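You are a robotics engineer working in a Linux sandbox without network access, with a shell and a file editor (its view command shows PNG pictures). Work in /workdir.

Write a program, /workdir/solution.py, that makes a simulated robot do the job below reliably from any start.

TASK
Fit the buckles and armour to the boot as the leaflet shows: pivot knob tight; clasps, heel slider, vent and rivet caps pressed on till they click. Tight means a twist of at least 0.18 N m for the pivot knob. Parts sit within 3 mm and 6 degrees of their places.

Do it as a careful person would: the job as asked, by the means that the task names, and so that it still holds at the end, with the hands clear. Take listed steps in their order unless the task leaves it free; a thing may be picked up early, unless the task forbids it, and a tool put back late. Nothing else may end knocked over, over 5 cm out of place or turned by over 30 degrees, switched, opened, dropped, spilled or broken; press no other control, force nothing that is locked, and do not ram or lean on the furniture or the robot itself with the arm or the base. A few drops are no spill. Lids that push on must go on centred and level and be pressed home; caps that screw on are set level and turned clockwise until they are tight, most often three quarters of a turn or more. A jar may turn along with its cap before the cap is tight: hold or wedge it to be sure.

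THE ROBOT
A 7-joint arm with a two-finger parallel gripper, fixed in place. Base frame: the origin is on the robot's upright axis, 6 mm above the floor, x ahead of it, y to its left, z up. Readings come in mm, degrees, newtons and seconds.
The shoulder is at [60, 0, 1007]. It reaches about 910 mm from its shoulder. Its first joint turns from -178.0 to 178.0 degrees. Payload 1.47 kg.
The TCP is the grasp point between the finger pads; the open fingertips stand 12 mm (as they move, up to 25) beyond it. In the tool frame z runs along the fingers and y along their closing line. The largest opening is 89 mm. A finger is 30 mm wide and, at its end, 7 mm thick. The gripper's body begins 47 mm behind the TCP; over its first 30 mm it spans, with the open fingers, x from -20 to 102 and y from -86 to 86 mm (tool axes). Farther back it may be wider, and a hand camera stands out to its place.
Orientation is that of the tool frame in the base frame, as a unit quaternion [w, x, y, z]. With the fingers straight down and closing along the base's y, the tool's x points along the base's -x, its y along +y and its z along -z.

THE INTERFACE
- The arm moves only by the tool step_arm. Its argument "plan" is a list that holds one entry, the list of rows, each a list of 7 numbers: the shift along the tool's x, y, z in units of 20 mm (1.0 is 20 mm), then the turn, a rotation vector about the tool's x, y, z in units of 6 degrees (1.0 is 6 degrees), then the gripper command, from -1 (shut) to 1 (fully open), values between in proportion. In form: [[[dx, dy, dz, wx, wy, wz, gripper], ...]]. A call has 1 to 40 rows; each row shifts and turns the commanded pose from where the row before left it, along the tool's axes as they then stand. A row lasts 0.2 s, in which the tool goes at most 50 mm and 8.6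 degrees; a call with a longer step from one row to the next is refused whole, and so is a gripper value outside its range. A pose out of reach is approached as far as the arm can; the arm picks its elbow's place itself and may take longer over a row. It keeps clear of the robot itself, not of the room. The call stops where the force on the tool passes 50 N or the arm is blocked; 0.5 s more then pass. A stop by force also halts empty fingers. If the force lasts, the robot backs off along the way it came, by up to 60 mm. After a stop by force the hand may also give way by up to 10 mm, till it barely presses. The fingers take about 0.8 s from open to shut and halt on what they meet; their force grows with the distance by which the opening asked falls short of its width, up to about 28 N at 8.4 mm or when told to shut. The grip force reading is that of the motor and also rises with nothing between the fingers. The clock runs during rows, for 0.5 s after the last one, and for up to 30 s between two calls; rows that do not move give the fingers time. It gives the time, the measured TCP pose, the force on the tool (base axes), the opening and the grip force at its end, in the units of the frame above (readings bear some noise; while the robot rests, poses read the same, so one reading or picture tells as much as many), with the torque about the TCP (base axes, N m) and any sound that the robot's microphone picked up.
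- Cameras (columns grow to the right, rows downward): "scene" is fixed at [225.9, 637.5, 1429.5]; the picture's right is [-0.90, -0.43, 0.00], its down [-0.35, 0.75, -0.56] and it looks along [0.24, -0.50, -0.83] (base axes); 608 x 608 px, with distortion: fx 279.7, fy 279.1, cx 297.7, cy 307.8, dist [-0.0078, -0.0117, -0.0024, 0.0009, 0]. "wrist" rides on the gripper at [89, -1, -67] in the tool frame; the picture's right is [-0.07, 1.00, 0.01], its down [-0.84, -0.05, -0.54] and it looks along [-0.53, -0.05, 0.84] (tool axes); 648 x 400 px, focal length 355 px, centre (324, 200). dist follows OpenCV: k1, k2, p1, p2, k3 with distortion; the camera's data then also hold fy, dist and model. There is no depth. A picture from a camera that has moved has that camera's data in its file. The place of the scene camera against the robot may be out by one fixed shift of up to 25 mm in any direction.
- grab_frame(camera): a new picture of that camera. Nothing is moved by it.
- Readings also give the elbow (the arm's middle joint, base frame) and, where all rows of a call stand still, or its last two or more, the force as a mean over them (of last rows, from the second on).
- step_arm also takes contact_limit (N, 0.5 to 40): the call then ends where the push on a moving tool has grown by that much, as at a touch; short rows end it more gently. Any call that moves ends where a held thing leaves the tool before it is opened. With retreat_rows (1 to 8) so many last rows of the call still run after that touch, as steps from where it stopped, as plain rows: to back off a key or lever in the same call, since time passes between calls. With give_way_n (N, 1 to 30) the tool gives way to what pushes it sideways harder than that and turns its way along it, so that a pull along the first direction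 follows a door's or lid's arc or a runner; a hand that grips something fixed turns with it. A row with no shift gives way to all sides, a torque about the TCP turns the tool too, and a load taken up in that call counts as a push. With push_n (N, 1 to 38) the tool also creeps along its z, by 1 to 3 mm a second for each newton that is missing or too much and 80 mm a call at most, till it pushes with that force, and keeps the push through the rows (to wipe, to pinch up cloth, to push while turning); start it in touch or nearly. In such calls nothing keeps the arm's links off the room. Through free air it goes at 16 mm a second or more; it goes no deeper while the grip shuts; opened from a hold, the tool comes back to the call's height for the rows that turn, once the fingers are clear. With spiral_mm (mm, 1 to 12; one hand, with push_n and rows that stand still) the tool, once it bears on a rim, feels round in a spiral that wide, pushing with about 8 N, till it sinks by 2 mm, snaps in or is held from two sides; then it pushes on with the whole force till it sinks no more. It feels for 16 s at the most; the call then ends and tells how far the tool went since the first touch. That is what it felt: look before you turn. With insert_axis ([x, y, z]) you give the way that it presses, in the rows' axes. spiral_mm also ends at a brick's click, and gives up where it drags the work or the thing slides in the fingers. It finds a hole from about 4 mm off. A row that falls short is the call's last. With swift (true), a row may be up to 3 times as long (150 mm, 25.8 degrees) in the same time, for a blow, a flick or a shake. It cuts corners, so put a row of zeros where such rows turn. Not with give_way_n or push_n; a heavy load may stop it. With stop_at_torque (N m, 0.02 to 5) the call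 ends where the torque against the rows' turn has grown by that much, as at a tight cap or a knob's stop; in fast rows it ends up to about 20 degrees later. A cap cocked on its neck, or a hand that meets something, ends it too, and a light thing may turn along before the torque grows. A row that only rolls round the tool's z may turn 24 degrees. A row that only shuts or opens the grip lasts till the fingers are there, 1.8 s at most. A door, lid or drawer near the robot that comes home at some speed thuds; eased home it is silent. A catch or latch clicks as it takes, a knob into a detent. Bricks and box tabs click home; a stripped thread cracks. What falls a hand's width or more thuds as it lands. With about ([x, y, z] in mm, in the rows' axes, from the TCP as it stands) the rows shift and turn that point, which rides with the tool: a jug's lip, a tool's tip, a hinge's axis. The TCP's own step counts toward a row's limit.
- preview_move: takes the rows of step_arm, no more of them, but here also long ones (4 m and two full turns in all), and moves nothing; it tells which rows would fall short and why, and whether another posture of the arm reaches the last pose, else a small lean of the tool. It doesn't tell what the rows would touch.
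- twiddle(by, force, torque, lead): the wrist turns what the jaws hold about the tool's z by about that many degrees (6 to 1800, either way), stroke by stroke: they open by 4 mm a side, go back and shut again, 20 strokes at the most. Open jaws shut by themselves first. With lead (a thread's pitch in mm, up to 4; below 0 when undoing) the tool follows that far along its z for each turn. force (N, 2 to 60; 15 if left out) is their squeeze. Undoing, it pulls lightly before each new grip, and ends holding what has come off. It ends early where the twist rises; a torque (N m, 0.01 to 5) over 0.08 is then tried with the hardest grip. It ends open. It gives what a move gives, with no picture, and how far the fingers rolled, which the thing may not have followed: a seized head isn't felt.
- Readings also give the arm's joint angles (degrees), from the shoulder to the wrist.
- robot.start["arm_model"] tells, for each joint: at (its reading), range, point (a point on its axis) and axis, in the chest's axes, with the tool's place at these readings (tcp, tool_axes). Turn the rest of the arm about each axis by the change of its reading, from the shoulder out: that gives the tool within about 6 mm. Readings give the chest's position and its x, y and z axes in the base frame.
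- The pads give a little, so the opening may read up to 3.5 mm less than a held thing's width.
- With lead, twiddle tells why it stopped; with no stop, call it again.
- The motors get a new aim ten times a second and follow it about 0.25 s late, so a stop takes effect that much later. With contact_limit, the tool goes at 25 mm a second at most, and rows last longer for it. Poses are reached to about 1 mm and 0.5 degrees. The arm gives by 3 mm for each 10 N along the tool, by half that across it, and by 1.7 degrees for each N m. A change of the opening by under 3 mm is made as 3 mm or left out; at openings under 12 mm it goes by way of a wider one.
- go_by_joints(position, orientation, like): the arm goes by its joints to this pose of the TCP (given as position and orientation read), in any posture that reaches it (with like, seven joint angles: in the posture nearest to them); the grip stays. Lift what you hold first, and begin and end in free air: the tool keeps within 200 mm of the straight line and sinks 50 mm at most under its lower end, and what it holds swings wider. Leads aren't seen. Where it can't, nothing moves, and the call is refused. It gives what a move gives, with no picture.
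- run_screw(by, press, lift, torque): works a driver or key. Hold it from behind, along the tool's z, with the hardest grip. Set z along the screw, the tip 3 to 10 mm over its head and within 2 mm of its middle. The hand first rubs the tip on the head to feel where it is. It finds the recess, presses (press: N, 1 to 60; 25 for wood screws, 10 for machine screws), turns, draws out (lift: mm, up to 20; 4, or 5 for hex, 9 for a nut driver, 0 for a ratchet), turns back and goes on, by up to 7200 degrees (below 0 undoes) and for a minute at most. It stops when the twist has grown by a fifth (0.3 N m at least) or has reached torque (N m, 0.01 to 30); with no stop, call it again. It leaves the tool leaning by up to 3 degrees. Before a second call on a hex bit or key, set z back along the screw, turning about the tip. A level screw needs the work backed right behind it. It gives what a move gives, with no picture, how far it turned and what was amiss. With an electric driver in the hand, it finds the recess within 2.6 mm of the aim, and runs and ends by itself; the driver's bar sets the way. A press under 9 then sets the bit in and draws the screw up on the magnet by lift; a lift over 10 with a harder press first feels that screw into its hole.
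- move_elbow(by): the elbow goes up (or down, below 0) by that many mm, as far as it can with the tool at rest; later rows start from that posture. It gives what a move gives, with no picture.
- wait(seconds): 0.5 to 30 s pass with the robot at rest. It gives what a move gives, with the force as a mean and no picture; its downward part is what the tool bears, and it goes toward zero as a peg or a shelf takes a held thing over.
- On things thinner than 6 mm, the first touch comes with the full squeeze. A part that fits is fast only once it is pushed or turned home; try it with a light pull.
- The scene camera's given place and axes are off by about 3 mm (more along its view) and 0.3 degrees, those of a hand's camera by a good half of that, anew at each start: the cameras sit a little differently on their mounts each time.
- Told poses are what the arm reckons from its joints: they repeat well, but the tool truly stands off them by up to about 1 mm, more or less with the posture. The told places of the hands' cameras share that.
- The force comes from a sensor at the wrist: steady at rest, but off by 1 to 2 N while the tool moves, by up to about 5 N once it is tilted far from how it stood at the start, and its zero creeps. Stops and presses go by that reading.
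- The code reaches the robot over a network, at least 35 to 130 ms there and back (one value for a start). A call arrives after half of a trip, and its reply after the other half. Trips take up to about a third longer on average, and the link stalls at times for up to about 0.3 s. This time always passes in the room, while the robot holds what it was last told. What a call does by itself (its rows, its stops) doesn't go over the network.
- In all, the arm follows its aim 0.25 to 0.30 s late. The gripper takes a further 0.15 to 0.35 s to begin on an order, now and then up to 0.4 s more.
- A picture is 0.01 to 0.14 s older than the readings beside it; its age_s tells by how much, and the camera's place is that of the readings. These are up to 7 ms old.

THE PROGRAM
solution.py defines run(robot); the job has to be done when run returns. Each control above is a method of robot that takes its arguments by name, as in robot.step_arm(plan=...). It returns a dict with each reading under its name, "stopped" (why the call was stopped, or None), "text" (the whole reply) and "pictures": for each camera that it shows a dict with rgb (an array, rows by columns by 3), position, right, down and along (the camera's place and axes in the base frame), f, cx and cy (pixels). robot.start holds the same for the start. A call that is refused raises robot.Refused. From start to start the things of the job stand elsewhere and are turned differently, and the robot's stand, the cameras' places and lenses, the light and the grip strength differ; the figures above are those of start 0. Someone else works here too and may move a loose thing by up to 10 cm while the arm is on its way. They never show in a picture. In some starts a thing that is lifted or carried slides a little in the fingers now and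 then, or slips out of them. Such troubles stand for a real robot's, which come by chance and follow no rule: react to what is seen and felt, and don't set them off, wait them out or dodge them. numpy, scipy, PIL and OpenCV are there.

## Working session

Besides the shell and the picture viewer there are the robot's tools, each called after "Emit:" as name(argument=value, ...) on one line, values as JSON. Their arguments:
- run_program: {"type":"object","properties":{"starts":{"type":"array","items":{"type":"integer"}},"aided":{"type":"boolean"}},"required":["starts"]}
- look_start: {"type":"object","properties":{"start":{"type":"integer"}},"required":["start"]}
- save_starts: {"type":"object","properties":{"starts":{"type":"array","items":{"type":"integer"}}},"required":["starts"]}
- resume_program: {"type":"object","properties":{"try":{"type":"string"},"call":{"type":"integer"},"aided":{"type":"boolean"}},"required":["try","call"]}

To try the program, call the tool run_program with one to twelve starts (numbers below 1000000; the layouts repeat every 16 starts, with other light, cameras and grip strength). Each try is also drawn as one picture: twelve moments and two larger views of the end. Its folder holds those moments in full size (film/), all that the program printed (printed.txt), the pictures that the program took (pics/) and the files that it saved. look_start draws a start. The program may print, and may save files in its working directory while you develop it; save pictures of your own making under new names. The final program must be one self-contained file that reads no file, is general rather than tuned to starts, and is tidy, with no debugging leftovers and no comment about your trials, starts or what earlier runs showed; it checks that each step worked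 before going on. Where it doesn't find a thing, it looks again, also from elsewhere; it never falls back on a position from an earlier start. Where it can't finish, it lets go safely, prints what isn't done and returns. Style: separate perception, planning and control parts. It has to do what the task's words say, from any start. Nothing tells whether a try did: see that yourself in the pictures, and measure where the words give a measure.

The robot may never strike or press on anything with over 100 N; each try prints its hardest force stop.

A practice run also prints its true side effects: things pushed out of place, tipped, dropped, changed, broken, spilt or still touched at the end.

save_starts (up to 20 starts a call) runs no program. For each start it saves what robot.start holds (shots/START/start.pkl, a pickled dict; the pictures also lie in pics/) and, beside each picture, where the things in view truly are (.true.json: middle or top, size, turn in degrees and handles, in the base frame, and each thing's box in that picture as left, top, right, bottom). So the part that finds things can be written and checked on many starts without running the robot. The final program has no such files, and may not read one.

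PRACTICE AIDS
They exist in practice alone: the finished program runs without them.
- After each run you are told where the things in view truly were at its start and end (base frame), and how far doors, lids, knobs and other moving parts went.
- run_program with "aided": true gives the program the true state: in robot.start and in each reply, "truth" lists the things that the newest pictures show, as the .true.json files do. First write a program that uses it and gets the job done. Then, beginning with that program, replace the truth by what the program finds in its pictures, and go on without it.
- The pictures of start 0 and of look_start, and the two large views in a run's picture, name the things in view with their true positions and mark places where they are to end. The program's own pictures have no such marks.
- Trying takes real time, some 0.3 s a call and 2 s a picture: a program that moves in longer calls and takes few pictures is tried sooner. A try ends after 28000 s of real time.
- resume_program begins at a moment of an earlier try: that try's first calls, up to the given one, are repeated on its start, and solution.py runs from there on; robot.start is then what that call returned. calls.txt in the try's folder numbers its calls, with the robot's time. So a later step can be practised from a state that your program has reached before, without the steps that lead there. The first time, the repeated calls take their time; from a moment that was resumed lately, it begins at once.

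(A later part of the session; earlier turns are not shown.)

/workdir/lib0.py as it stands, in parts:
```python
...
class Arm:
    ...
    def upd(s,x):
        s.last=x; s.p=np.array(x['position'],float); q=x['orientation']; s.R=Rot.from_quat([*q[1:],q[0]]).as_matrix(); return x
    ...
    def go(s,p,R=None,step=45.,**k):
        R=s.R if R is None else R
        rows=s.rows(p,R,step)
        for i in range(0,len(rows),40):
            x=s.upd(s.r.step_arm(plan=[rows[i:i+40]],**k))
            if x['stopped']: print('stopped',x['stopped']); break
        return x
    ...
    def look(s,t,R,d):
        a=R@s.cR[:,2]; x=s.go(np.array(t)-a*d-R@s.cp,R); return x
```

View /workdir/v/a.png

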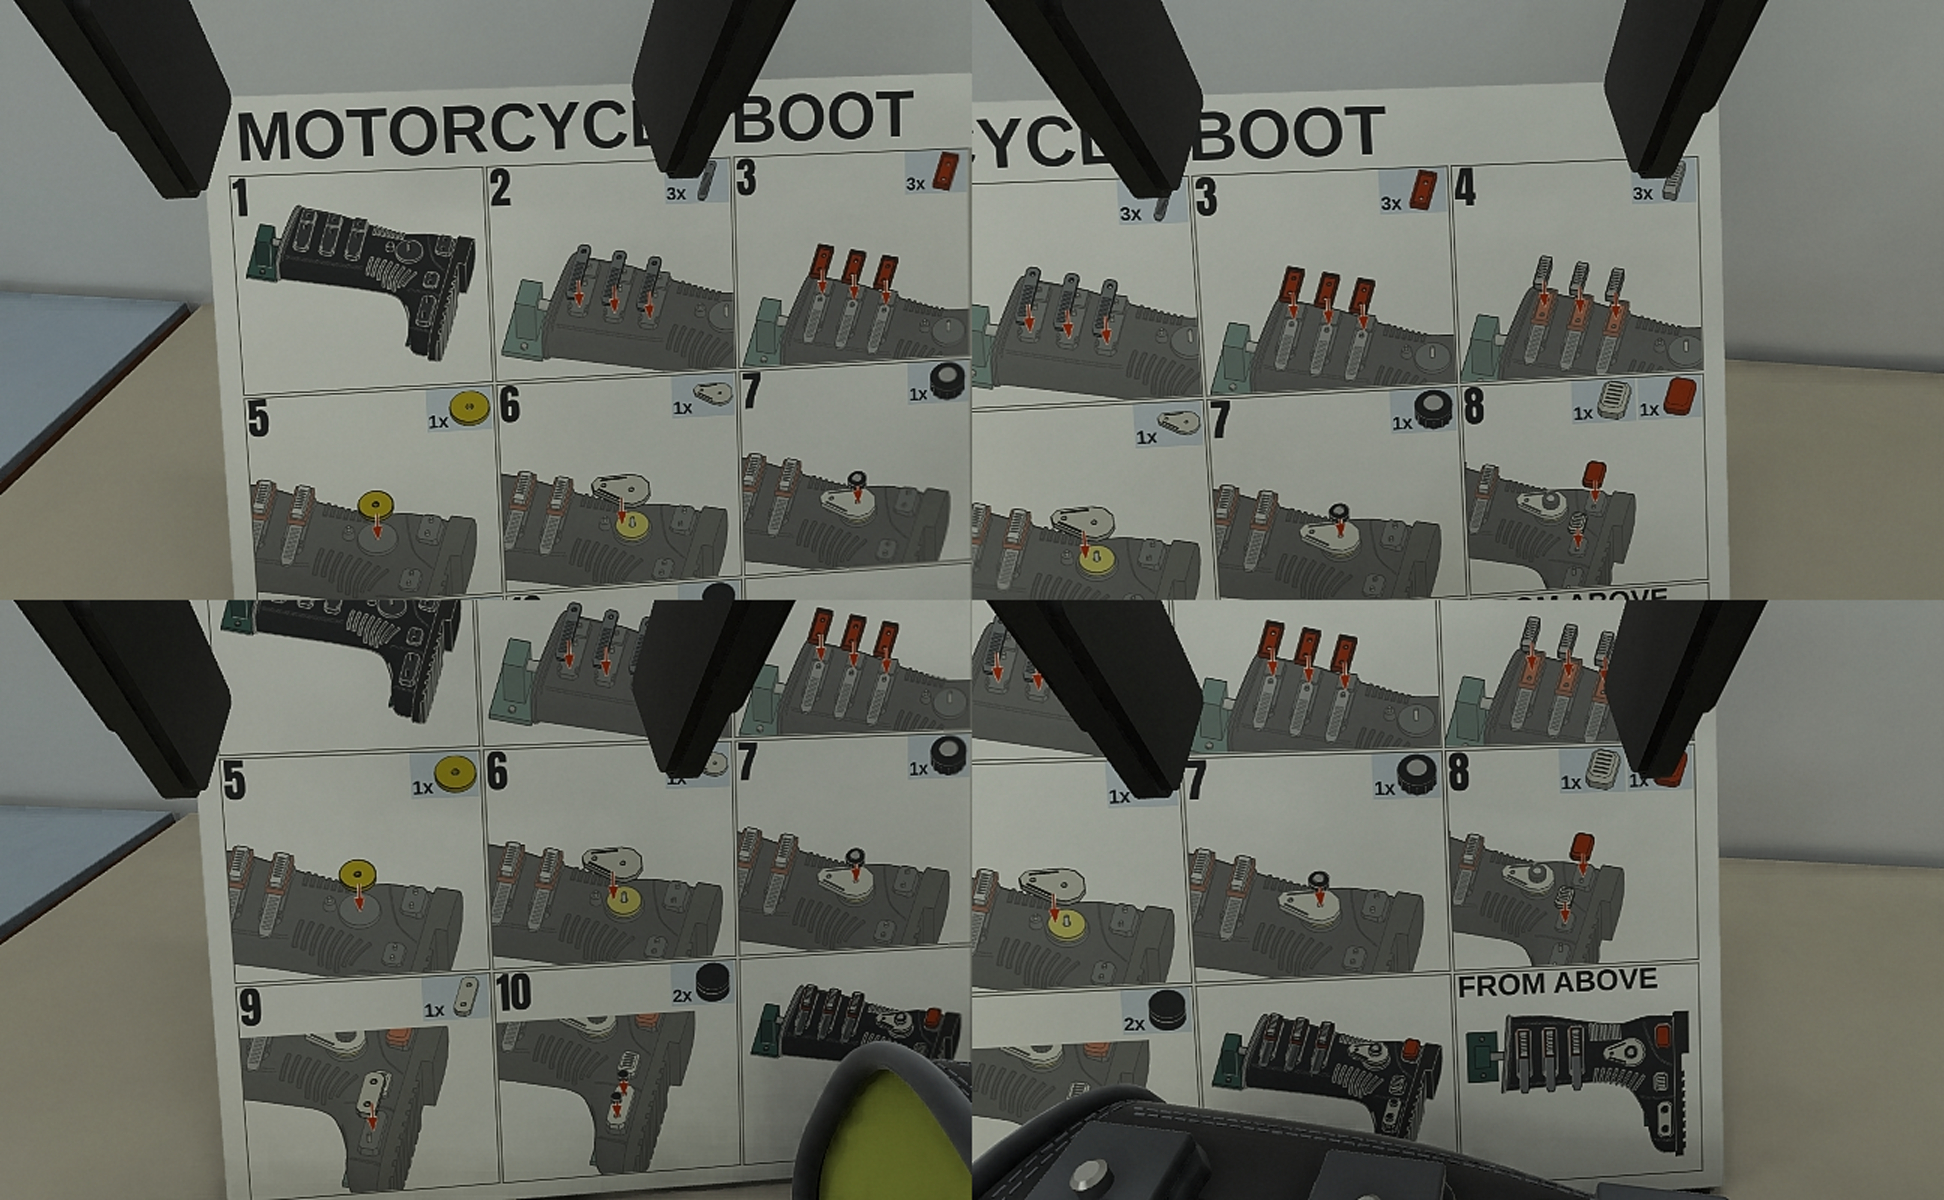

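View /workdir/v/b.png

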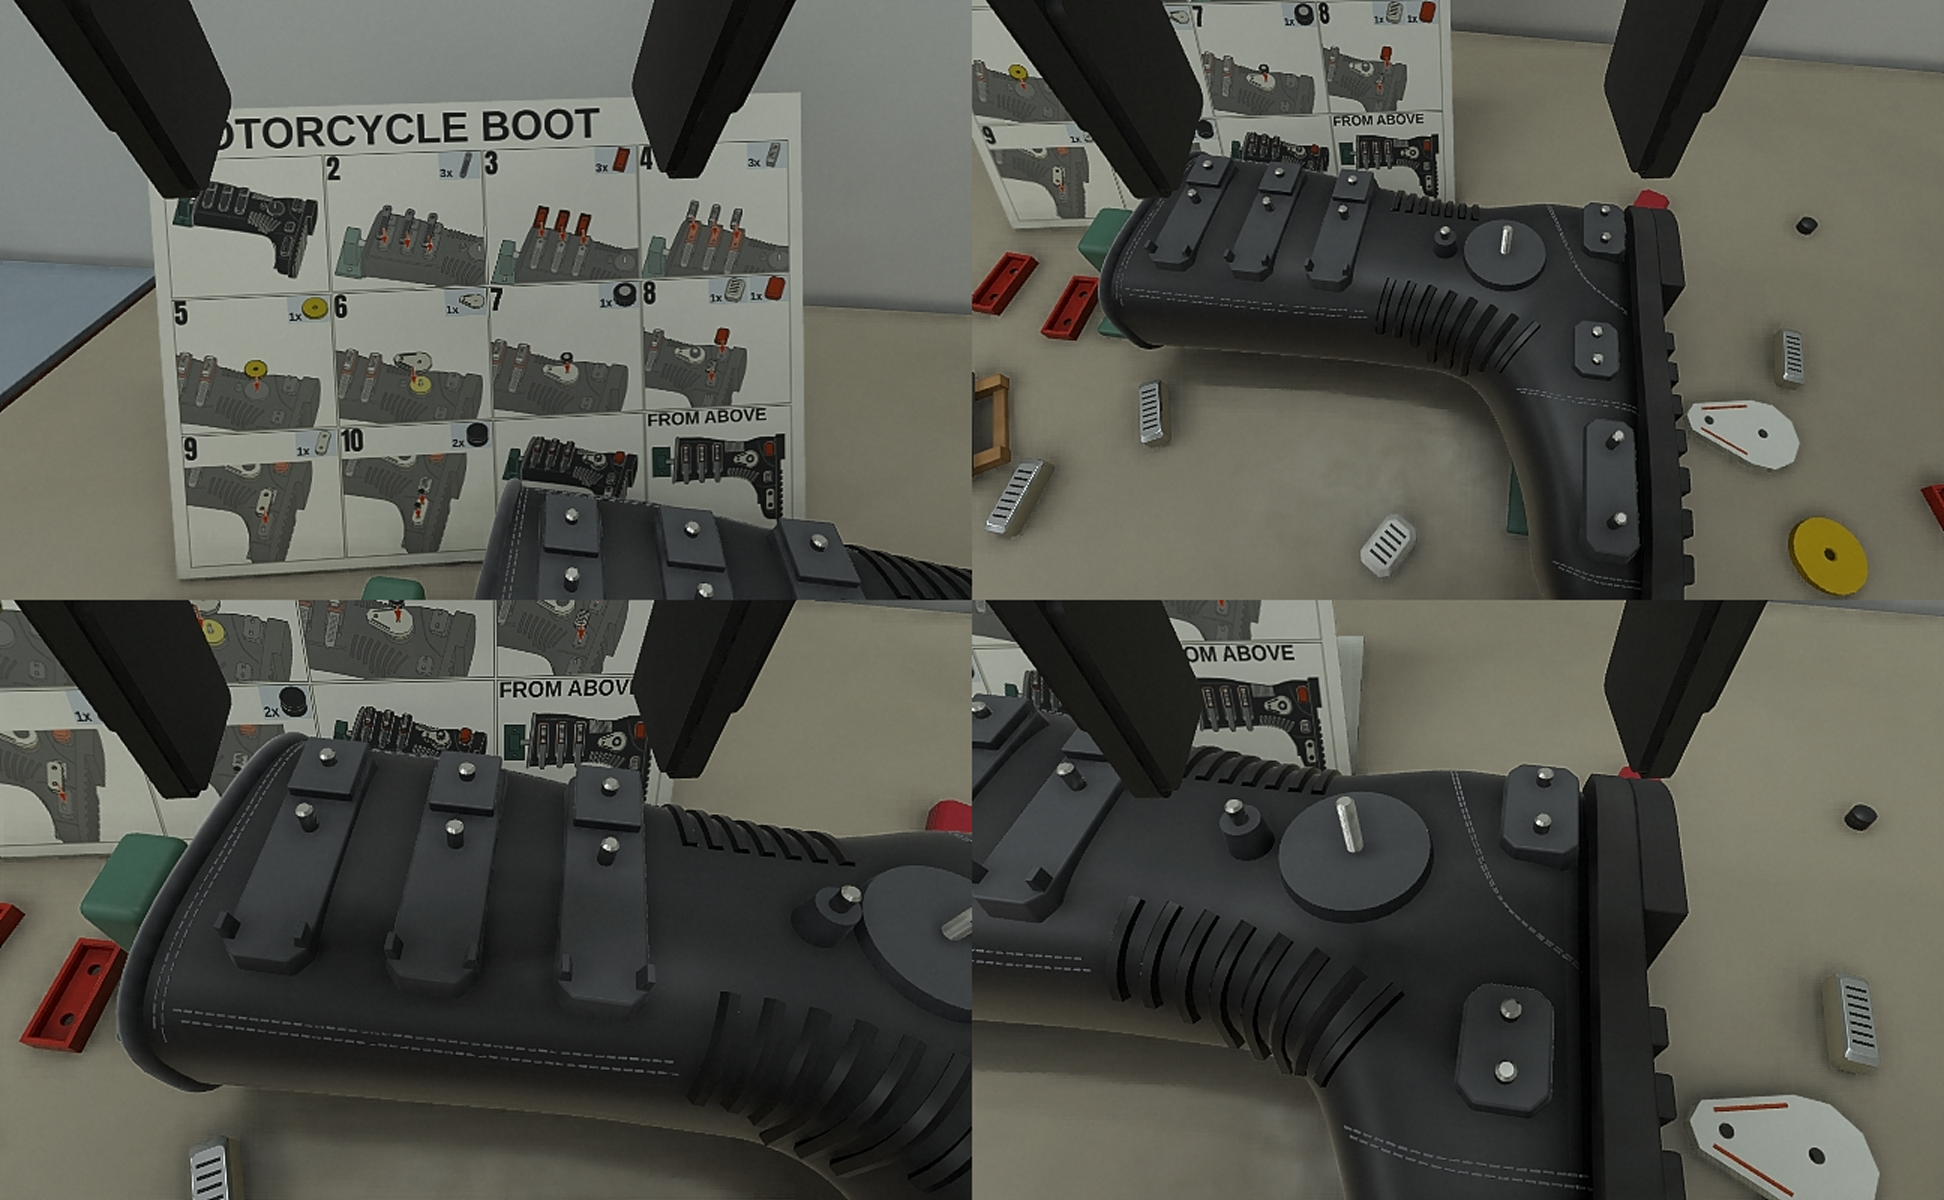

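Emit:
save_starts(starts=[16,17,21,32,37,1005])

```text
shots/16: start.pkl, pics/000_scene.true.json, pics/000_wrist.true.json
shots/17: start.pkl, pics/000_scene.true.json, pics/000_wrist.true.json
shots/21: start.pkl, pics/000_scene.true.json, pics/000_wrist.true.json
shots/32: start.pkl, pics/000_scene.true.json, pics/000_wrist.true.json
shots/37: start.pkl, pics/000_scene.true.json, pics/000_wrist.true.json
shots/1005: start.pkl, pics/000_scene.true.json, pics/000_wrist.true.json
```

```bash
cd /workdir; cat > kin.py <<'E'
import numpy as np
from scipy.spatial.transform import Rotation as Rot
def fk(m,q,chest=np.array([0,0,1007.])):
    R=np.eye(3); t=np.zeros(3); pts=[]
    for a,p,q0,qi in zip(m['axis'],m['point'],m['at'],q):
        a=np.array(a);p=np.array(p); pts.append(R@p+t+chest)
        Ri=Rot.from_rotvec(a/np.linalg.norm(a)*np.radians(qi-q0)).as_matrix()
        t=R@(p-Ri@p)+t; R=R@Ri
    return R@m['tcp']+t+chest, R@np.array(m['tool_axes']).T, np.array(pts)
E
python3 -c "
import pickle, json, numpy as np
from kin import *
np.set_printoptions(precision=1,suppress=True)
s=pickle.load(open('shots/0/start.pkl','rb')); m=s['arm_model']
for q in ([0]*7,[0,0,0,90,0,90,0]):
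  p,R,P=fk(m,q); print(p,R.round(2),P)
for i in (0,16,32,5,21,37,1005):
    s=pickle.load(open(f'shots/{i}/start.pkl','rb'))
    t=json.load(open(f'shots/{i}/pics/000_scene.true.json'))['things']
    print(i,s['position'],s['joint angles'],s['pictures']['scene']['position'],s['pictures']['wrist']['f'],[(x['name'],x['centre'],x['yaw'],x['size']) for x in t[:2]+t[-1:]])
for i in range(16):
    s=pickle.load(open(f'shots/{i}/start.pkl','rb')); w=s['pictures']['wrist']; q=s['orientation']; R=Rot.from_quat([*q[1:],q[0]]).as_matrix()
    print(i,s['joint angles'],R.T@(w['position']-s['position']),(R.T@w['along']*100),w['rgb'].shape,'dist' in w,q)
"
```

```text
[ -40.9    0.1 1889.3] [[-1. -0. -0.]
 [ 0. -1.  0.]
 [-0.  0.  1.]] [[  60.     0.  1007. ]
 [  60.     0.  1007. ]
 [  60.     0.  1300. ]
 [ 112.5    0.  1300. ]
 [  35.1    0.  1642.5]
 [  35.1    0.  1642.5]
 [ -40.9    0.  1739.5]]
[ 531.     0.  1130.7] [[ 1.  0.  0.]
 [ 0. -1. -0.]
 [ 0.  0. -1.]] [[  60.     0.  1007. ]
 [  60.     0.  1007. ]
 [  60.     0.  1300. ]
 [ 112.5    0.  1300. ]
 [ 455.     0.  1377.4]
 [ 455.     0.  1377.4]
 [ 531.     0.  1280.5]]
0 [369.1, -75.8, 1095.8] [-104.6, -66.0, 43.6, 119.3, 43.0, 112.2, 115.9] [ 225.9  637.5 1429.5] 355.1 [('ratchet strap', [82.0, 511.0, 748.0], -14.0, [17.0, 94.0, 5.0]), ('buckle frame', [691.0, -10.0, 740.0], -32.0, [24.0, 56.0, 11.0]), ('rivet cap', [572.0, -5.0, 740.0], -45.0, [15.0, 15.0, 11.0])]
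16 [376.9, 106.8, 1109.2] [68.3, -35.4, -33.9, 118.5, -18.8, 91.8, -141.2] [ 225.3 -476.9 1282.4] 294.4 [('ratchet strap', [82.0, 511.0, 748.0], -14.0, [17.0, 94.0, 5.0]), ('buckle frame', [691.0, -10.0, 740.0], -32.0, [24.0, 56.0, 11.0]), ('rivet cap', [572.0, -5.0, 740.0], -45.0, [15.0, 15.0, 11.0])]
32 [161.0, 365.1, 1043.7] [74.1, -19.5, 0.4, 123.9, 0.1, 75.6, -105.6] [ 396.8  642.4 1426.8] 331.4 [('ratchet strap', [82.0, 511.0, 748.0], -14.0, [17.0, 94.0, 5.0]), ('buckle frame', [691.0, -10.0, 740.0], -32.0, [24.0, 56.0, 11.0]), ('rivet cap', [572.0, -5.0, 740.0], -45.0, [15.0, 15.0, 11.0])]
5 [400.7, 133.8, 1133.0] [87.8, -34.2, -45.0, 108.6, -23.6, 96.5, -134.6] [ 228.4 -477.6 1299.1] 340.9 [('ratchet strap', [58.0, 617.0, 765.0], -29.0, [19.0, 100.0, 5.0]), ('buckle frame', [260.0, 710.0, 755.0], -52.0, [26.0, 60.0, 11.0]), ('rivet cap', [880.0, 220.0, 756.0], -17.0, [16.0, 16.0, 12.0])]
21 [179.6, 316.1, 1072.8] [69.2, -27.3, 0.2, 125.5, -0.2, 81.9, -111.1] [ 226.  -478.3 1295.4] 353.1 [('ratchet strap', [58.0, 617.0, 765.0], -29.0, [19.0, 100.0, 5.0]), ('buckle frame', [260.0, 710.0, 755.0], -52.0, [26.0, 60.0, 11.0]), ('rivet cap', [260.0, 637.0, 756.0], -16.0, [16.0, 16.0, 12.0])]
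37 [369.6, 128.5, 1093.0] [70.2, -35.1, -33.4, 121.4, -18.5, 89.1, -137.8] [ 222.5 -476.4 1458.4] 362.8 [('ratchet strap', [58.0, 617.0, 765.0], -29.0, [19.0, 100.0, 5.0]), ('buckle frame', [260.0, 710.0, 755.0], -52.0, [26.0, 60.0, 11.0]), ('rivet cap', [880.0, 220.0, 756.0], -17.0, [16.0, 16.0, 12.0])]
1005 [453.5, 256.2, 1056.3] [32.4, -2.0, 0.6, 104.5, 0.0, 77.5, -147.0] [  63.7  499.1 1274.2] 292.0 [('ratchet strap', [92.0, 541.0, 754.0], -23.0, [18.0, 97.0, 5.0]), ('buckle frame', [152.0, 767.0, 744.0], -80.0, [25.0, 58.0, 11.0]), ('rivet cap', [623.0, 53.0, 744.0], -50.0, [16.0, 16.0, 12.0])]
0 [-104.6, -66.0, 43.6, 119.3, 43.0, 112.2, 115.9] [ 89.7  -0.5 -68. ] [-53.4  -4.7  84.4] (400, 648, 3) False [0.001, -0.001, 1.0, 0.0]
1 [48.8, -13.5, -13.0, 117.0, -3.1, 76.3, -143.0] [ 91.2   0.9 -67.3] [-57.8   4.7  81.5] (400, 648, 3) False [-0.001, 0.0, 1.0, -0.001]
2 [85.8, -32.7, -52.8, 102.1, -25.7, 98.2, -146.0] [ 94.    1.4 -69.9] [-52.2   4.   85.2] (400, 648, 3) False [0.0, 0.0, 1.0, 0.0]
3 [54.8, 4.0, 1.0, 84.3, -0.1, 91.7, -124.3] [ 90.9   4.9 -64.6] [-52.4   4.6  85. ] (400, 648, 3) False [0.0, -0.001, 1.0, 0.0]
4 [49.0, -13.5, -13.2, 114.7, -3.1, 78.4, -143.2] [ 88.1  -4.2 -65.3] [-58.4  -5.5  81. ] (400, 648, 3) False [0.0, 0.0, 1.0, 0.001]
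5 [87.8, -34.2, -45.0, 108.6, -23.6, 96.5, -134.6] [ 84.6   3.7 -68.7] [-47.8  -5.3  87.7] (400, 648, 3) False [0.0, 0.0, 1.0, 0.0]
6 [67.5, -12.5, 0.5, 110.4, 0.1, 82.0, -112.1] [ 91.9   0.9 -68.8] [-47.9  -4.1  87.7] (400, 648, 3) False [0.001, -0.001, 1.0, 0.0]
7 [23.2, 2.6, 8.5, 85.8, -0.4, 91.6, -148.3] [ 90.   -0.2 -70.7] [-45.8  -0.4  88.9] (400, 648, 3) False [0.0, 0.0, 1.0, 0.0]
8 [-35.4, -27.7, 16.9, 112.9, 7.8, 93.7, 160.1] [ 85.3   3.  -68.6] [-48.4   3.8  87.4] (400, 648, 3) False [0.0, 0.0, 1.0, 0.0]
9 [-57.4, -23.6, -0.7, 125.4, -0.3, 78.2, 122.0] [ 83.    0.6 -66.1] [-50.5   5.   86.2] (400, 648, 3) False [0.0, -0.001, 1.0, 0.0]
10 [-97.5, -1.6, -1.6, 103.3, -0.1, 78.3, 80.8] [ 89.1   1.2 -67.8] [-47.4  -3.9  88. ] (400, 648, 3) False [0.0, -0.001, 1.0, 0.0]
11 [65.3, -51.2, -45.9, 124.0, -34.2, 95.6, -151.4] [ 85.9  -4.8 -67.1] [-52.6   1.2  85. ] (400, 648, 3) False [0.0, 0.0, 1.0, 0.0]
12 [58.1, -3.8, 1.5, 100.6, 0.1, 83.2, -120.4] [ 82.4   6.6 -66.7] [-44.1   2.4  89.7] (400, 648, 3) False [0.0, 0.0, 1.0, 0.0]
13 [62.6, -33.2, -24.7, 127.3, -13.3, 83.6, -136.9] [ 88.    0.6 -67. ] [-58.1   2.3  81.3] (400, 648, 3) False [0.0, 0.0, 1.0, 0.0]
14 [74.3, -21.7, -36.1, 104.5, -12.6, 93.2, -140.6] [ 86.9  -5.4 -67.7] [-53.8  -0.9  84.2] (400, 648, 3) False [0.0, 0.0, 1.0, 0.0]
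15 [72.7, -0.8, 0.7, 98.4, 0.0, 82.5, -106.7] [ 88.9  -0.8 -68.1] [-56.7  -6.7  82.1] (400, 648, 3) False [0.0, -0.001, 1.0, 0.0]
```

```bash
cd /workdir; cat >> lib0.py <<'E'
def hand(yaw,tilt=0.,roll=0.):
    return Rot.from_euler('z',yaw,degrees=True).as_matrix()@np.diag([1.,-1,-1])@Rot.from_euler('y',tilt,degrees=True).as_matrix()@Rot.from_euler('x',roll,degrees=True).as_matrix()
def pol(r,az,z): return np.array([60+r*np.cos(np.radians(az)),r*np.sin(np.radians(az)),z])
def azi(p): return np.degrees(np.arctan2(p[1],p[0]-60))
def quat(R):
    q=Rot.from_matrix(R).as_quat(); return [float(v) for v in (q[3],*q[:3])]
class Log(list):
    def add(s,a,tag,cam='wrist'):
        y=a.r.grab_frame(camera=cam); s.append(dict(tag=tag,pic=y['pictures'][cam],truth=y.get('truth'),read={k:v for k,v in a.last.items() if k not in('pictures','truth','text')}))
    def save(s): pickle.dump(list(s),open('log.pkl','wb'))
E
cp lib0.py solution.py; cat >> solution.py <<'E'
def run(robot):
    a=Arm(robot); L=Log()
    az=azi(a.p)
    x=a.upd(robot.go_by_joints(position=[float(v) for v in pol(400,az,1030)],orientation=quat(hand(az)),like=[float(az),-10,0,110,0,80,0]))
    print(x['text'])
    for az in (0,35,70):
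        R=hand(az,32); x=a.go(pol(600,az,1150)-R@a.cp,R); L.add(a,'survey'); print(x['joint angles'])
    # hand pictures
    for yaw,tilt,g in ((80,90,1),(80,90,-.4)):
        a.g=g; x=a.go([190,700,1180],hand(yaw,tilt)); a.go(a.p,a.R); L.add(a,'hand','scene')
    x=a.go([190,700,1180],hand(80,90)@Rot.from_euler('z',90,degrees=True).as_matrix()); L.add(a,'hand','scene'); print(x['joint angles'])
    a.g=1
    a.go(pol(500,70,1050),hand(70,30))
    for t in ([430,410,850],[550,270,850],[490,160,850]):
        for yaw,tilt,d in ((55,32,190),(55,0,190),(-25,0,190),(135,0,190)):
            x=a.look(t,hand(yaw,tilt),d); L.add(a,'boot'); print(x['joint angles'])
    T=robot.start['truth']
    for i in (12,15,6,7,1,13,9,2,8,14):
        t=T[i]; c=np.array(t['centre']); az=azi(c)
        a.go([*a.p[:2],max(950,a.p[2])]); a.go([*c[:2],950],hand(az,20))
        far=i in(14,13,7)
        for dy,tilt,d in ((0,32,240 if i in(14,) else 160),(0,0,240 if i==14 else 160)):
            x=a.look(c,hand(az+dy,tilt),d); L.add(a,t['name']); print(t['name'],x['position'],x['joint angles'])
    a.go([*a.p[:2],950])
    L.save()
E
```

```text
(no output)
```

Emit:
run_program(starts=[0], aided=true)

```text
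start 0: the program ran to its end; ended at 122 s after 101 calls; force stops 5, the hardest at 133 N; side effects: none; picture: runs/004_start0/film.png
truly, at the start (base frame, mm): ratchet strap middle [82.0, 511.0, 748.0], turned -14.0 degrees; buckle frame middle [691.0, -10.0, 740.0], turned -32.0 degrees; ratchet strap middle [132.0, 499.0, 748.0], turned -14.0 degrees; buckle frame middle [238.0, 607.0, 740.0], turned -50.0 degrees; ratchet strap middle [181.0, 486.0, 748.0], turned -14.0 degrees; buckle frame middle [278.0, 544.0, 740.0], turned -45.0 degrees; ankle pad middle [602.0, 40.0, 738.0], turned -40.0 degrees; ankle guard middle [628.0, 128.0, 739.0], turned -54.0 degrees; toe slider middle [165.0, 642.0, 740.0], turned -23.0 degrees; buckle clasp middle [199.0, 412.0, 742.0], turned -47.0 degrees; buckle clasp middle [294.0, 412.0, 742.0], turned -20.0 degrees; buckle clasp middle [707.0, 139.0, 742.0], turned -55.0 degrees; pivot knob middle [591.0, -80.0, 741.0], turned -60.0 degrees; heel slider middle [742.0, 314.0, 741.0], turned -71.0 degrees; air vent middle [378.0, 228.0, 740.0], turned -76.0 degrees; rivet cap middle [572.0, -5.0, 740.0], turned -45.0 degrees
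truly, at the end (base frame, mm): ratchet strap middle [82.0, 511.0, 748.0], turned -14.0 degrees; buckle frame middle [691.0, -10.0, 740.0], turned -32.0 degrees; ratchet strap middle [132.0, 499.0, 748.0], turned -14.0 degrees; buckle frame middle [238.0, 607.0, 740.0], turned -50.0 degrees; ratchet strap middle [181.0, 486.0, 748.0], turned -14.0 degrees; buckle frame middle [278.0, 544.0, 740.0], turned -45.0 degrees; ankle pad middle [602.0, 40.0, 738.0], turned -40.0 degrees; ankle guard middle [628.0, 128.0, 739.0], turned -54.0 degrees; toe slider middle [165.0, 642.0, 740.0], turned -23.0 degrees; buckle clasp middle [199.0, 412.0, 742.0], turned -47.0 degrees; buckle clasp middle [294.0, 412.0, 742.0], turned -20.0 degrees; buckle clasp middle [707.0, 139.0, 742.0], turned -55.0 degrees; heel slider middle [742.0, 314.0, 741.0], turned -71.0 degrees; air vent middle [378.0, 228.0, 740.0], turned -76.0 degrees; leaflet middle [483.0, 624.0, 864.0], turned -36.0 degrees; strap rest middle [132.0, 499.0, 740.0], turned -14.0 degrees
4, 83.5]
[51.1, 41.9, -55.2, 78.8, -145.7, -76.9, 120.3]
[62.2, 66.4, -95.2, 89.5, -113.4, -94.8, 175.3]
[55.6, 40.7, -57.6, 82.1, -145.4, -76.3, 41.0]
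pivot knob [550.5, -82.5, 795.1] [41.8, 43.7, -69.3, 134.7, -71.7, -41.5, 81.7]
pivot knob [586.2, -87.2, 808.4] [18.5, 69.4, -67.2, 68.3, -118.0, -77.7, 145.9]
rivet cap [532.8, -12.8, 795.7] [41.8, 26.0, -57.2, 144.3, -62.5, -27.8, 61.3]
rivet cap [568.0, -13.5, 806.1] [-22.9, 21.8, 22.2, 119.2, -12.0, 40.9, 7.5]
ankle pad [563.7, 28.3, 792.8] [12.6, 18.9, -15.9, 144.4, -28.7, -16.7, 24.5]
ankle pad [598.3, 31.5, 805.9] [-21.1, 28.0, 26.5, 111.1, -17.5, 44.9, 11.3]
stopped stopped in row 4: the force on the tool passed its limit at 133 N (the readings are from after the stop); the commanded pose is now the measured one
ankle guard [598.2, 114.8, 817.2] [-1.8, 19.4, 8.0, 133.5, -35.7, -2.9, 28.5]
ankle guard [625.6, 119.0, 806.4] [-10.1, 34.3, 25.6, 100.9, -19.5, 49.0, 12.0]
buckle frame [651.8, -17.7, 794.1] [-5.9, 28.2, -0.9, 125.9, -29.6, -7.3, 24.9]
buckle frame [686.6, -18.0, 807.4] [-18.9, 43.1, 23.0, 85.2, -18.9, 55.9, 10.0]
stopped stopped in row 4: the force on the tool passed its limit at 82 N (the readings are from after the stop); the commanded pose is now the measured one
heel slider [710.5, 291.7, 805.0] [5.8, 45.7, 19.5, 93.3, -38.8, 15.2, 26.3]
heel slider [737.1, 301.9, 807.8] [21.3, 73.6, 10.6, 28.1, -10.1, 74.4, 1.8]
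stopped stopped in row 8: the force on the tool passed its limit at 67 N (the readings are from after the stop); the commanded pose is now the measured one
stopped stopped in row 3: the force on the tool passed its limit at 76 N (the readings are from after the stop); the commanded pose is now the measured one
buckle clasp [512.8, 341.9, 888.3] [19.3, 13.6, 17.3, 121.0, 1.1, 27.6, -14.6]
stopped stopped in row 3: the force on the tool passed its limit at 68 N (the readings are from after the stop); the commanded pose is now the measured one
buckle clasp [511.1, 341.6, 887.3] [19.3, 13.2, 17.4, 122.2, 0.2, 26.1, -16.1]
ratchet strap [134.4, 458.2, 803.7] [103.9, 13.3, -31.6, 151.9, -35.5, -18.7, 30.2]
ratchet strap [139.2, 494.5, 815.7] [61.2, 19.2, 20.4, 120.7, -9.7, 41.5, 6.2]
toe slider [167.2, 601.4, 794.2] [75.2, 30.5, 0.3, 121.6, -29.1, -4.8, 24.5]
toe slider [171.9, 637.0, 807.6] [65.8, 46.2, 20.0, 79.1, -16.8, 57.4, 8.4]
air vent [353.8, 196.9, 874.8] [35.4, -28.2, -2.8, 175.3, -1.9, 1.0, -0.9]
air vent [416.2, 240.5, 874.7] [37.6, -0.1, -3.6, 133.4, 0.0, 46.8, -1.8]
```

```bash
cd /workdir; head -32 runs/004_start0/printed.txt | tail -26| cut -c1-150; python3 -c "
import cv2, numpy as np, pickle
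L=pickle.load(open('runs/004_start0/log.pkl','rb'))
seen={}
for l in L:
    for t in l['truth']: seen[(t['name'],tuple(t['centre']))]=t
for k,t in list(seen.items())[16:]: print(t)
print([(i,l['tag']) for i,l in enumerate(L)])
I=lambda i:L[i]['pic']['rgb'][:,:,::-1]
cv2.imwrite('v/a.png',np.vstack([np.hstack([I(0),I(1),I(2)])[:,:1824],np.hstack([I(3),I(4),I(5)])]))
C=lambda i:cv2.resize(I(i)[90:310,214:434],None,fx=1.75,fy=1.75,interpolation=cv2.INTER_CUBIC)
cv2.imwrite('v/b.png',np.vstack([np.hstack([C(18+r*5+c) for c in range(5)]) for r in range(4)]))
"
```

```text
finger_force: 0.0
joint angles: [-13.9, -15.0, 0.1, 122.1, -0.1, 73.1, 0.0]
elbow: [36.0, 6.1, 1304.1]
chest position: [-0.0, 0.2, 1006.9]
chest axes: [[1.0, 0.0, 0.0], [0.0, 1.0, 0.0], [0.0, 0.0, 1.0]]
[-7.0, -5.6, 6.8, 122.9, 0.9, 30.5, -0.3]
[11.6, -6.0, 22.9, 123.1, 4.6, 30.4, -3.6]
[29.7, -6.7, 39.1, 122.6, 8.5, 30.5, -6.1]
[61.2, 21.8, 23.0, 109.2, 3.9, -40.0, 78.7]
[78.0, 16.2, -46.1, 109.7, -139.4, -34.4, 131.7]
[56.9, 63.1, -48.7, 31.6, -136.8, -91.3, 159.1]
[62.2, 65.0, -66.2, 38.1, -123.0, -93.8, 176.5]
[56.8, 65.9, -55.5, 27.7, -129.6, -95.1, 139.3]
[45.9, 23.7, -41.8, 103.2, -125.5, -47.6, 100.0]
[37.6, 62.4, -49.2, 33.5, -133.6, -89.7, 137.8]
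[40.1, 66.1, -64.7, 32.7, -122.4, -94.3, 175.5]
[38.5, 65.5, -58.8, 30.0, -126.3, -94.2, 146.2]
[44.8, 9.7, -52.6, 122.5, -128.1, -47.4, 83.5]
[51.1, 41.9, -55.2, 78.8, -145.7, -76.9, 120.3]
[62.2, 66.4, -95.2, 89.5, -113.4, -94.8, 175.3]
[55.6, 40.7, -57.6, 82.1, -145.4, -76.3, 41.0]
pivot knob [550.5, -82.5, 795.1] [41.8, 43.7, -69.3, 134.7, -71.7, -41.5, 81.7]
pivot knob [586.2, -87.2, 808.4] [18.5, 69.4, -67.2, 68.3, -118.0, -77.7, 145.9]
rivet cap [532.8, -12.8, 795.7] [41.8, 26.0, -57.2, 144.3, -62.5, -27.8, 61.3]
rivet cap [568.0, -13.5, 806.1] [-22.9, 21.8, 22.2, 119.2, -12.0, 40.9, 7.5]
ankle pad [563.7, 28.3, 792.8] [12.6, 18.9, -15.9, 144.4, -28.7, -16.7, 24.5]
{'name': 'strap rest', 'centre': [132.0, 499.0, 740.0], 'size': [154.0, 72.0, 11.0], 'yaw': -14.0, 'tilt': 0, 'foot_top_z': [734.0, 746.0]}
{'name': 'leaflet', 'centre': [483.0, 624.0, 864.0], 'size': [410.0, 188.0, 259.0], 'yaw': -36.0, 'tilt': 0, 'foot_top_z': [734.0, 993.0]}
{'name': 'rivet cap', 'centre': [846.0, 207.0, 740.0], 'size': [15.0, 15.0, 11.0], 'yaw': -81.0, 'tilt': 0, 'foot_top_z': [734.0, 745.0]}
[(0, 'survey'), (1, 'survey'), (2, 'survey'), (3, 'hand'), (4, 'hand'), (5, 'hand'), (6, 'boot'), (7, 'boot'), (8, 'boot'), (9, 'boot'), (10, 'boot'), (11, 'boot'), (12, 'boot'), (13, 'boot'), (14, 'boot'), (15, 'boot'), (16, 'boot'), (17, 'boot'), (18, 'pivot knob'), (19, 'pivot knob'), (20, 'rivet cap'), (21, 'rivet cap'), (22, 'ankle pad'), (23, 'ankle pad'), (24, 'ankle guard'), (25, 'ankle guard'), (26, 'buckle frame'), (27, 'buckle frame'), (28, 'heel slider'), (29, 'heel slider'), (30, 'buckle clasp'), (31, 'buckle clasp'), (32, 'ratchet strap'), (33, 'ratchet strap'), (34, 'toe slider'), (35, 'toe slider'), (36, 'air vent'), (37, 'air vent')]
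```

View /workdir/v/a.png

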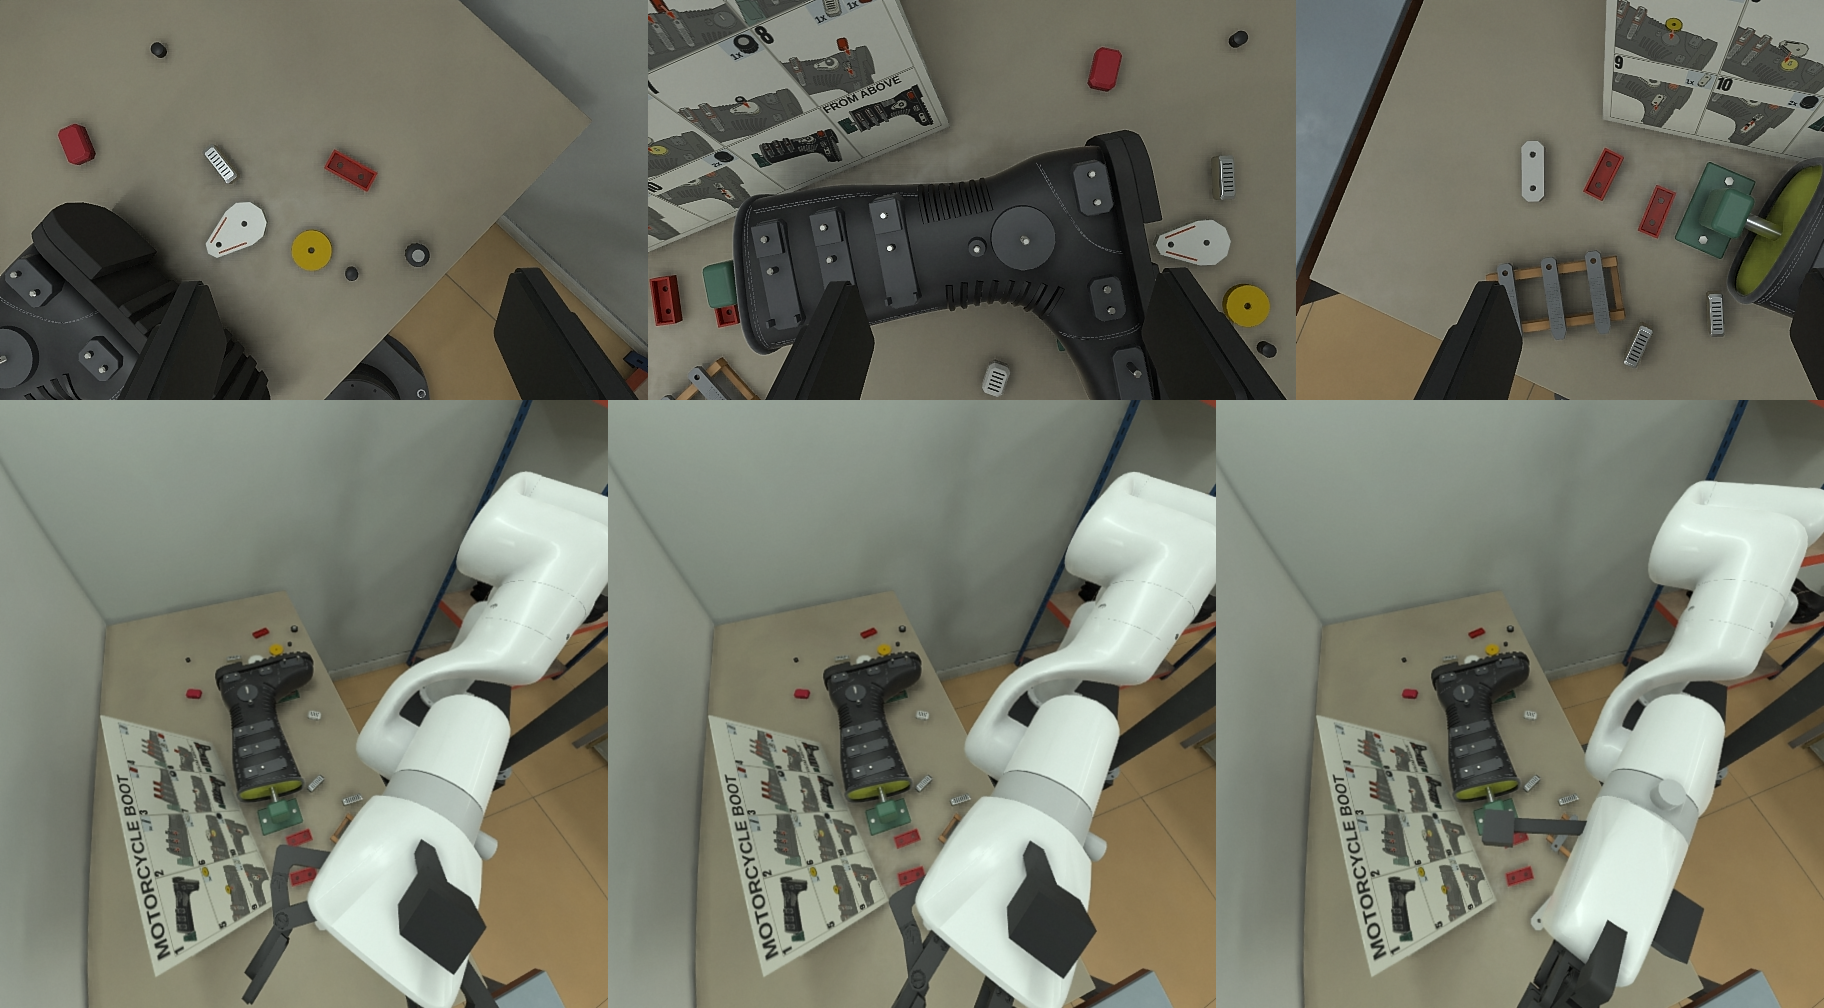

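View /workdir/v/b.png

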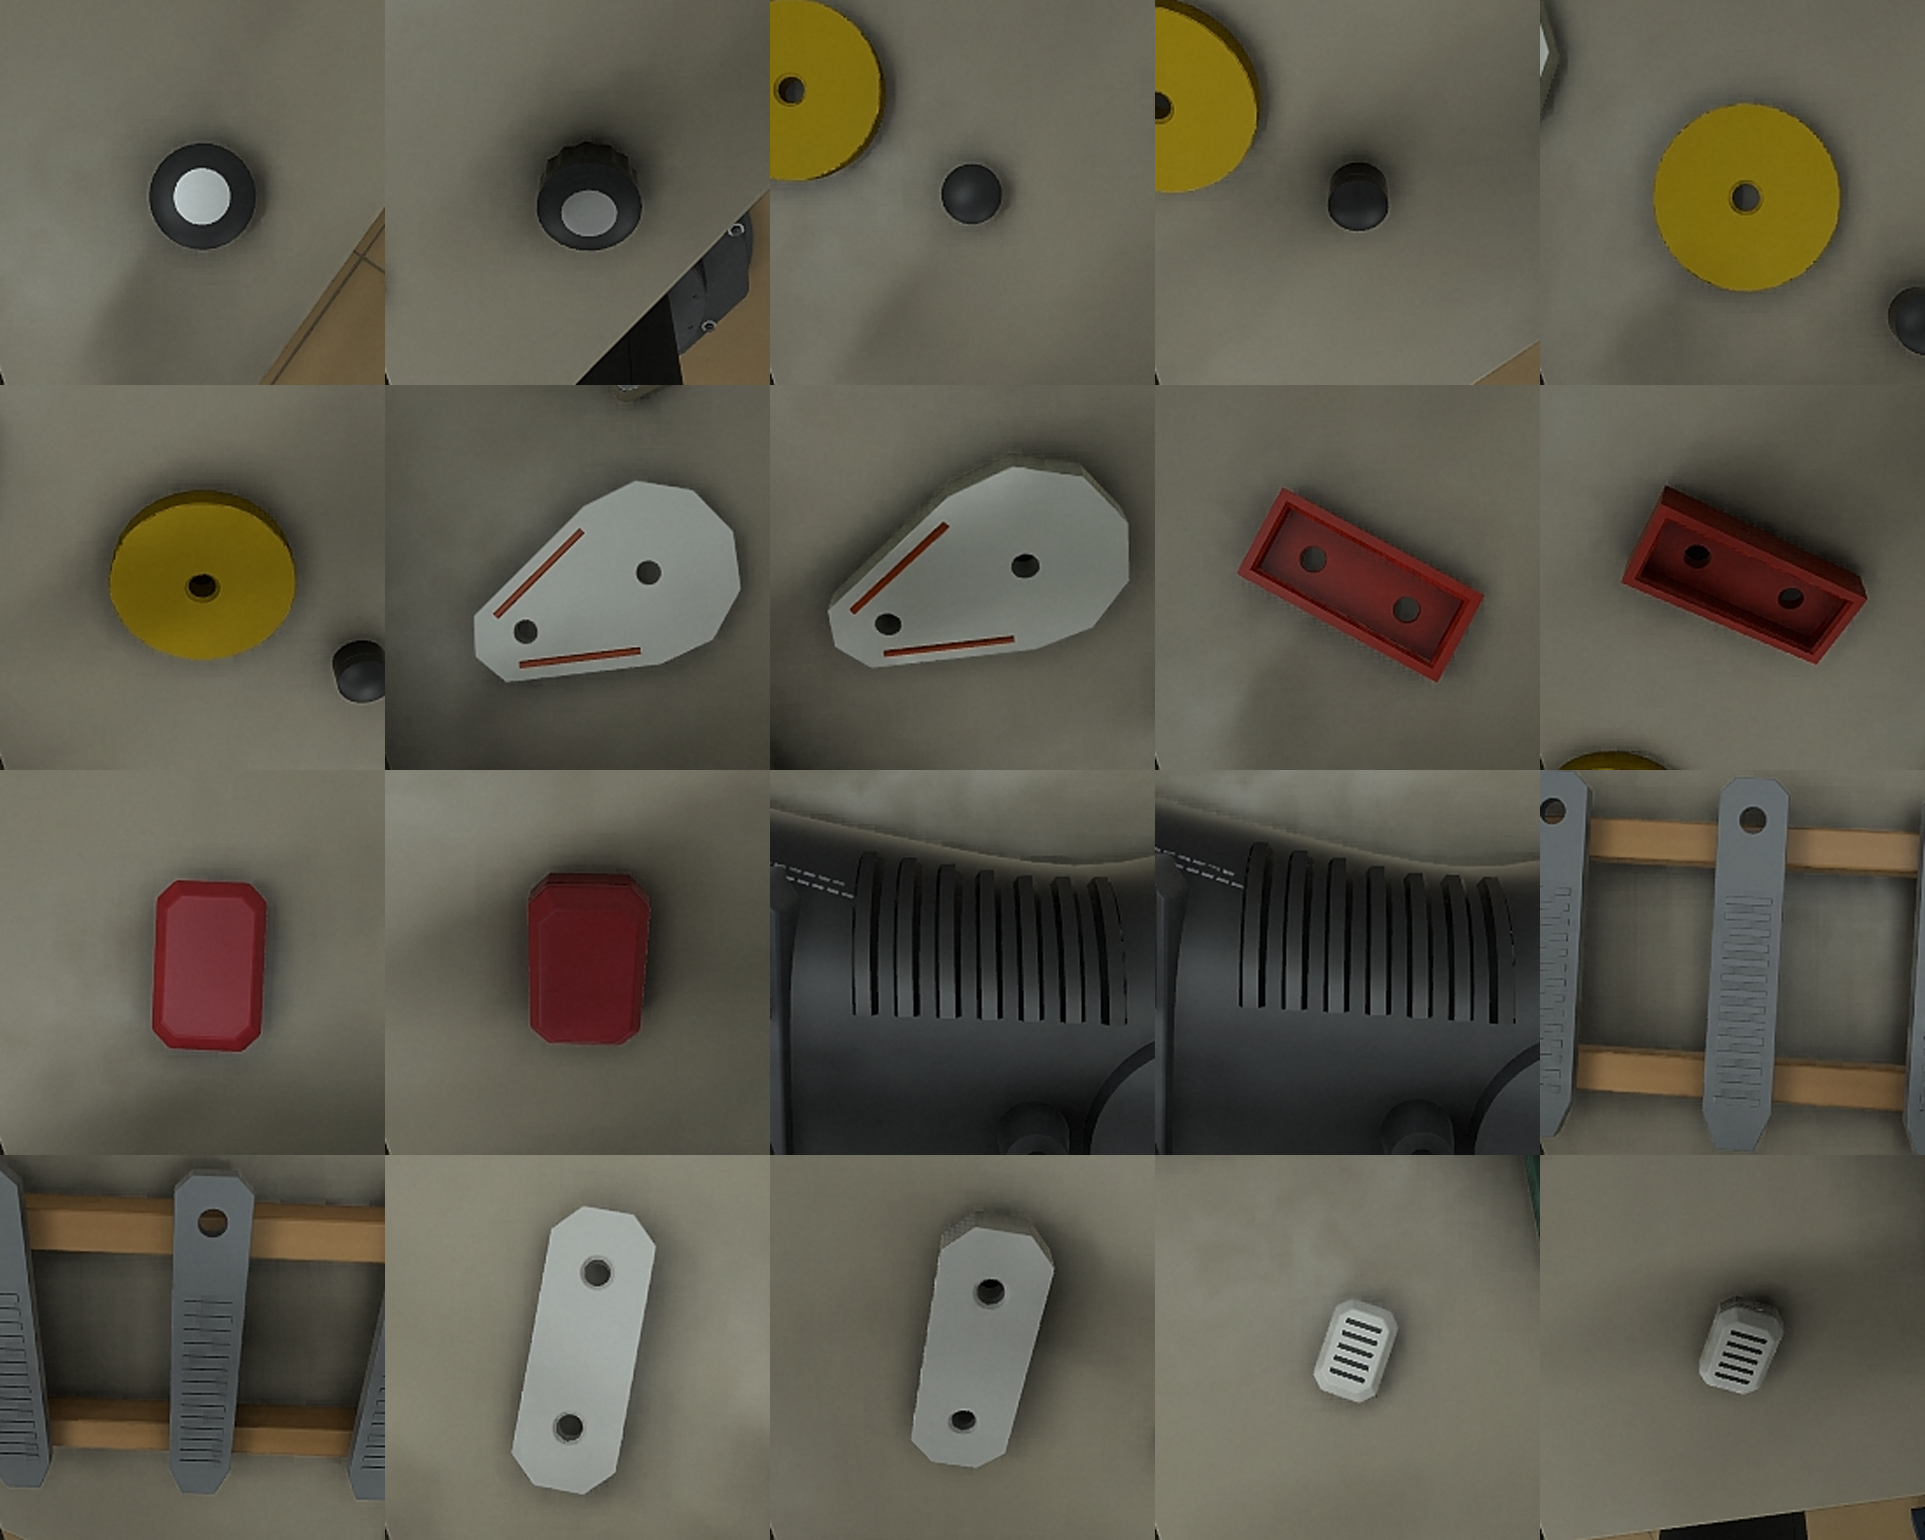

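```bash
cd /workdir; cat > dv.py <<'E'
import numpy as np, cv2, pickle
from scipy.spatial.transform import Rotation as Rot
np.set_printoptions(precision=2,suppress=True,linewidth=170)
def proj(c,P):
    P=np.asarray(P,float)-c['position']; z=P@c['along']
    return np.stack([c['cx']+c['f']*(P@c['right'])/z,c['cy']+c['f']*(P@c['down'])/z],-1)
def ray(c,u,v): return c['along']+c['right']*(u-c['cx'])/c['f']+c['down']*(v-c['cy'])/c['f']
def onz(c,u,v,z):
    d=ray(c,u,v); return c['position']+d*(z-c['position'][2])/d[2]
def tool(r):
    q=r['orientation']; return np.array(r['position']),Rot.from_quat([*q[1:],q[0]]).as_matrix()
def tile(ims,n):
    h=max(i.shape[0] for i in ims);w=max(i.shape[1] for i in ims)
    ims=[np.pad(i,((0,h-i.shape[0]),(0,w-i.shape[1]),(0,0))) for i in ims]; ims+=[ims[0]*0]*(-len(ims)%n)
    return np.vstack([np.hstack(ims[i:i+n]) for i in range(0,len(ims),n)])
def save(n,im): cv2.imwrite(f'/workdir/v/{n}.png',np.ascontiguousarray(im[:,:,::-1]))
E
python3 -c "
from dv import *
L=pickle.load(open('runs/004_start0/log.pkl','rb'))
out=[]
for i,ax in ((3,1),(4,1),(5,0)):
    c=L[i]['pic'];p,R=tool(L[i]['read'])
    a,z=np.meshgrid(np.arange(-150,150),np.arange(-280,40)); P=np.zeros(a.shape+(3,));P[...,ax]=a;P[...,2]=z
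    uv=proj(c,P@R.T+p).astype('f4'); im=cv2.remap(c['rgb'],uv[...,0],uv[...,1],1); im[30::50,::4]=(255,0,0); im[::4,::50]=(255,0,0); out.append(im)
A=tile(out,3)
B=tile([L[i]['pic']['rgb'] for i in (6,10,14,11)],2)
save('a',tile([B,A],1)[:1120])
"
```

```text
(no output)
```

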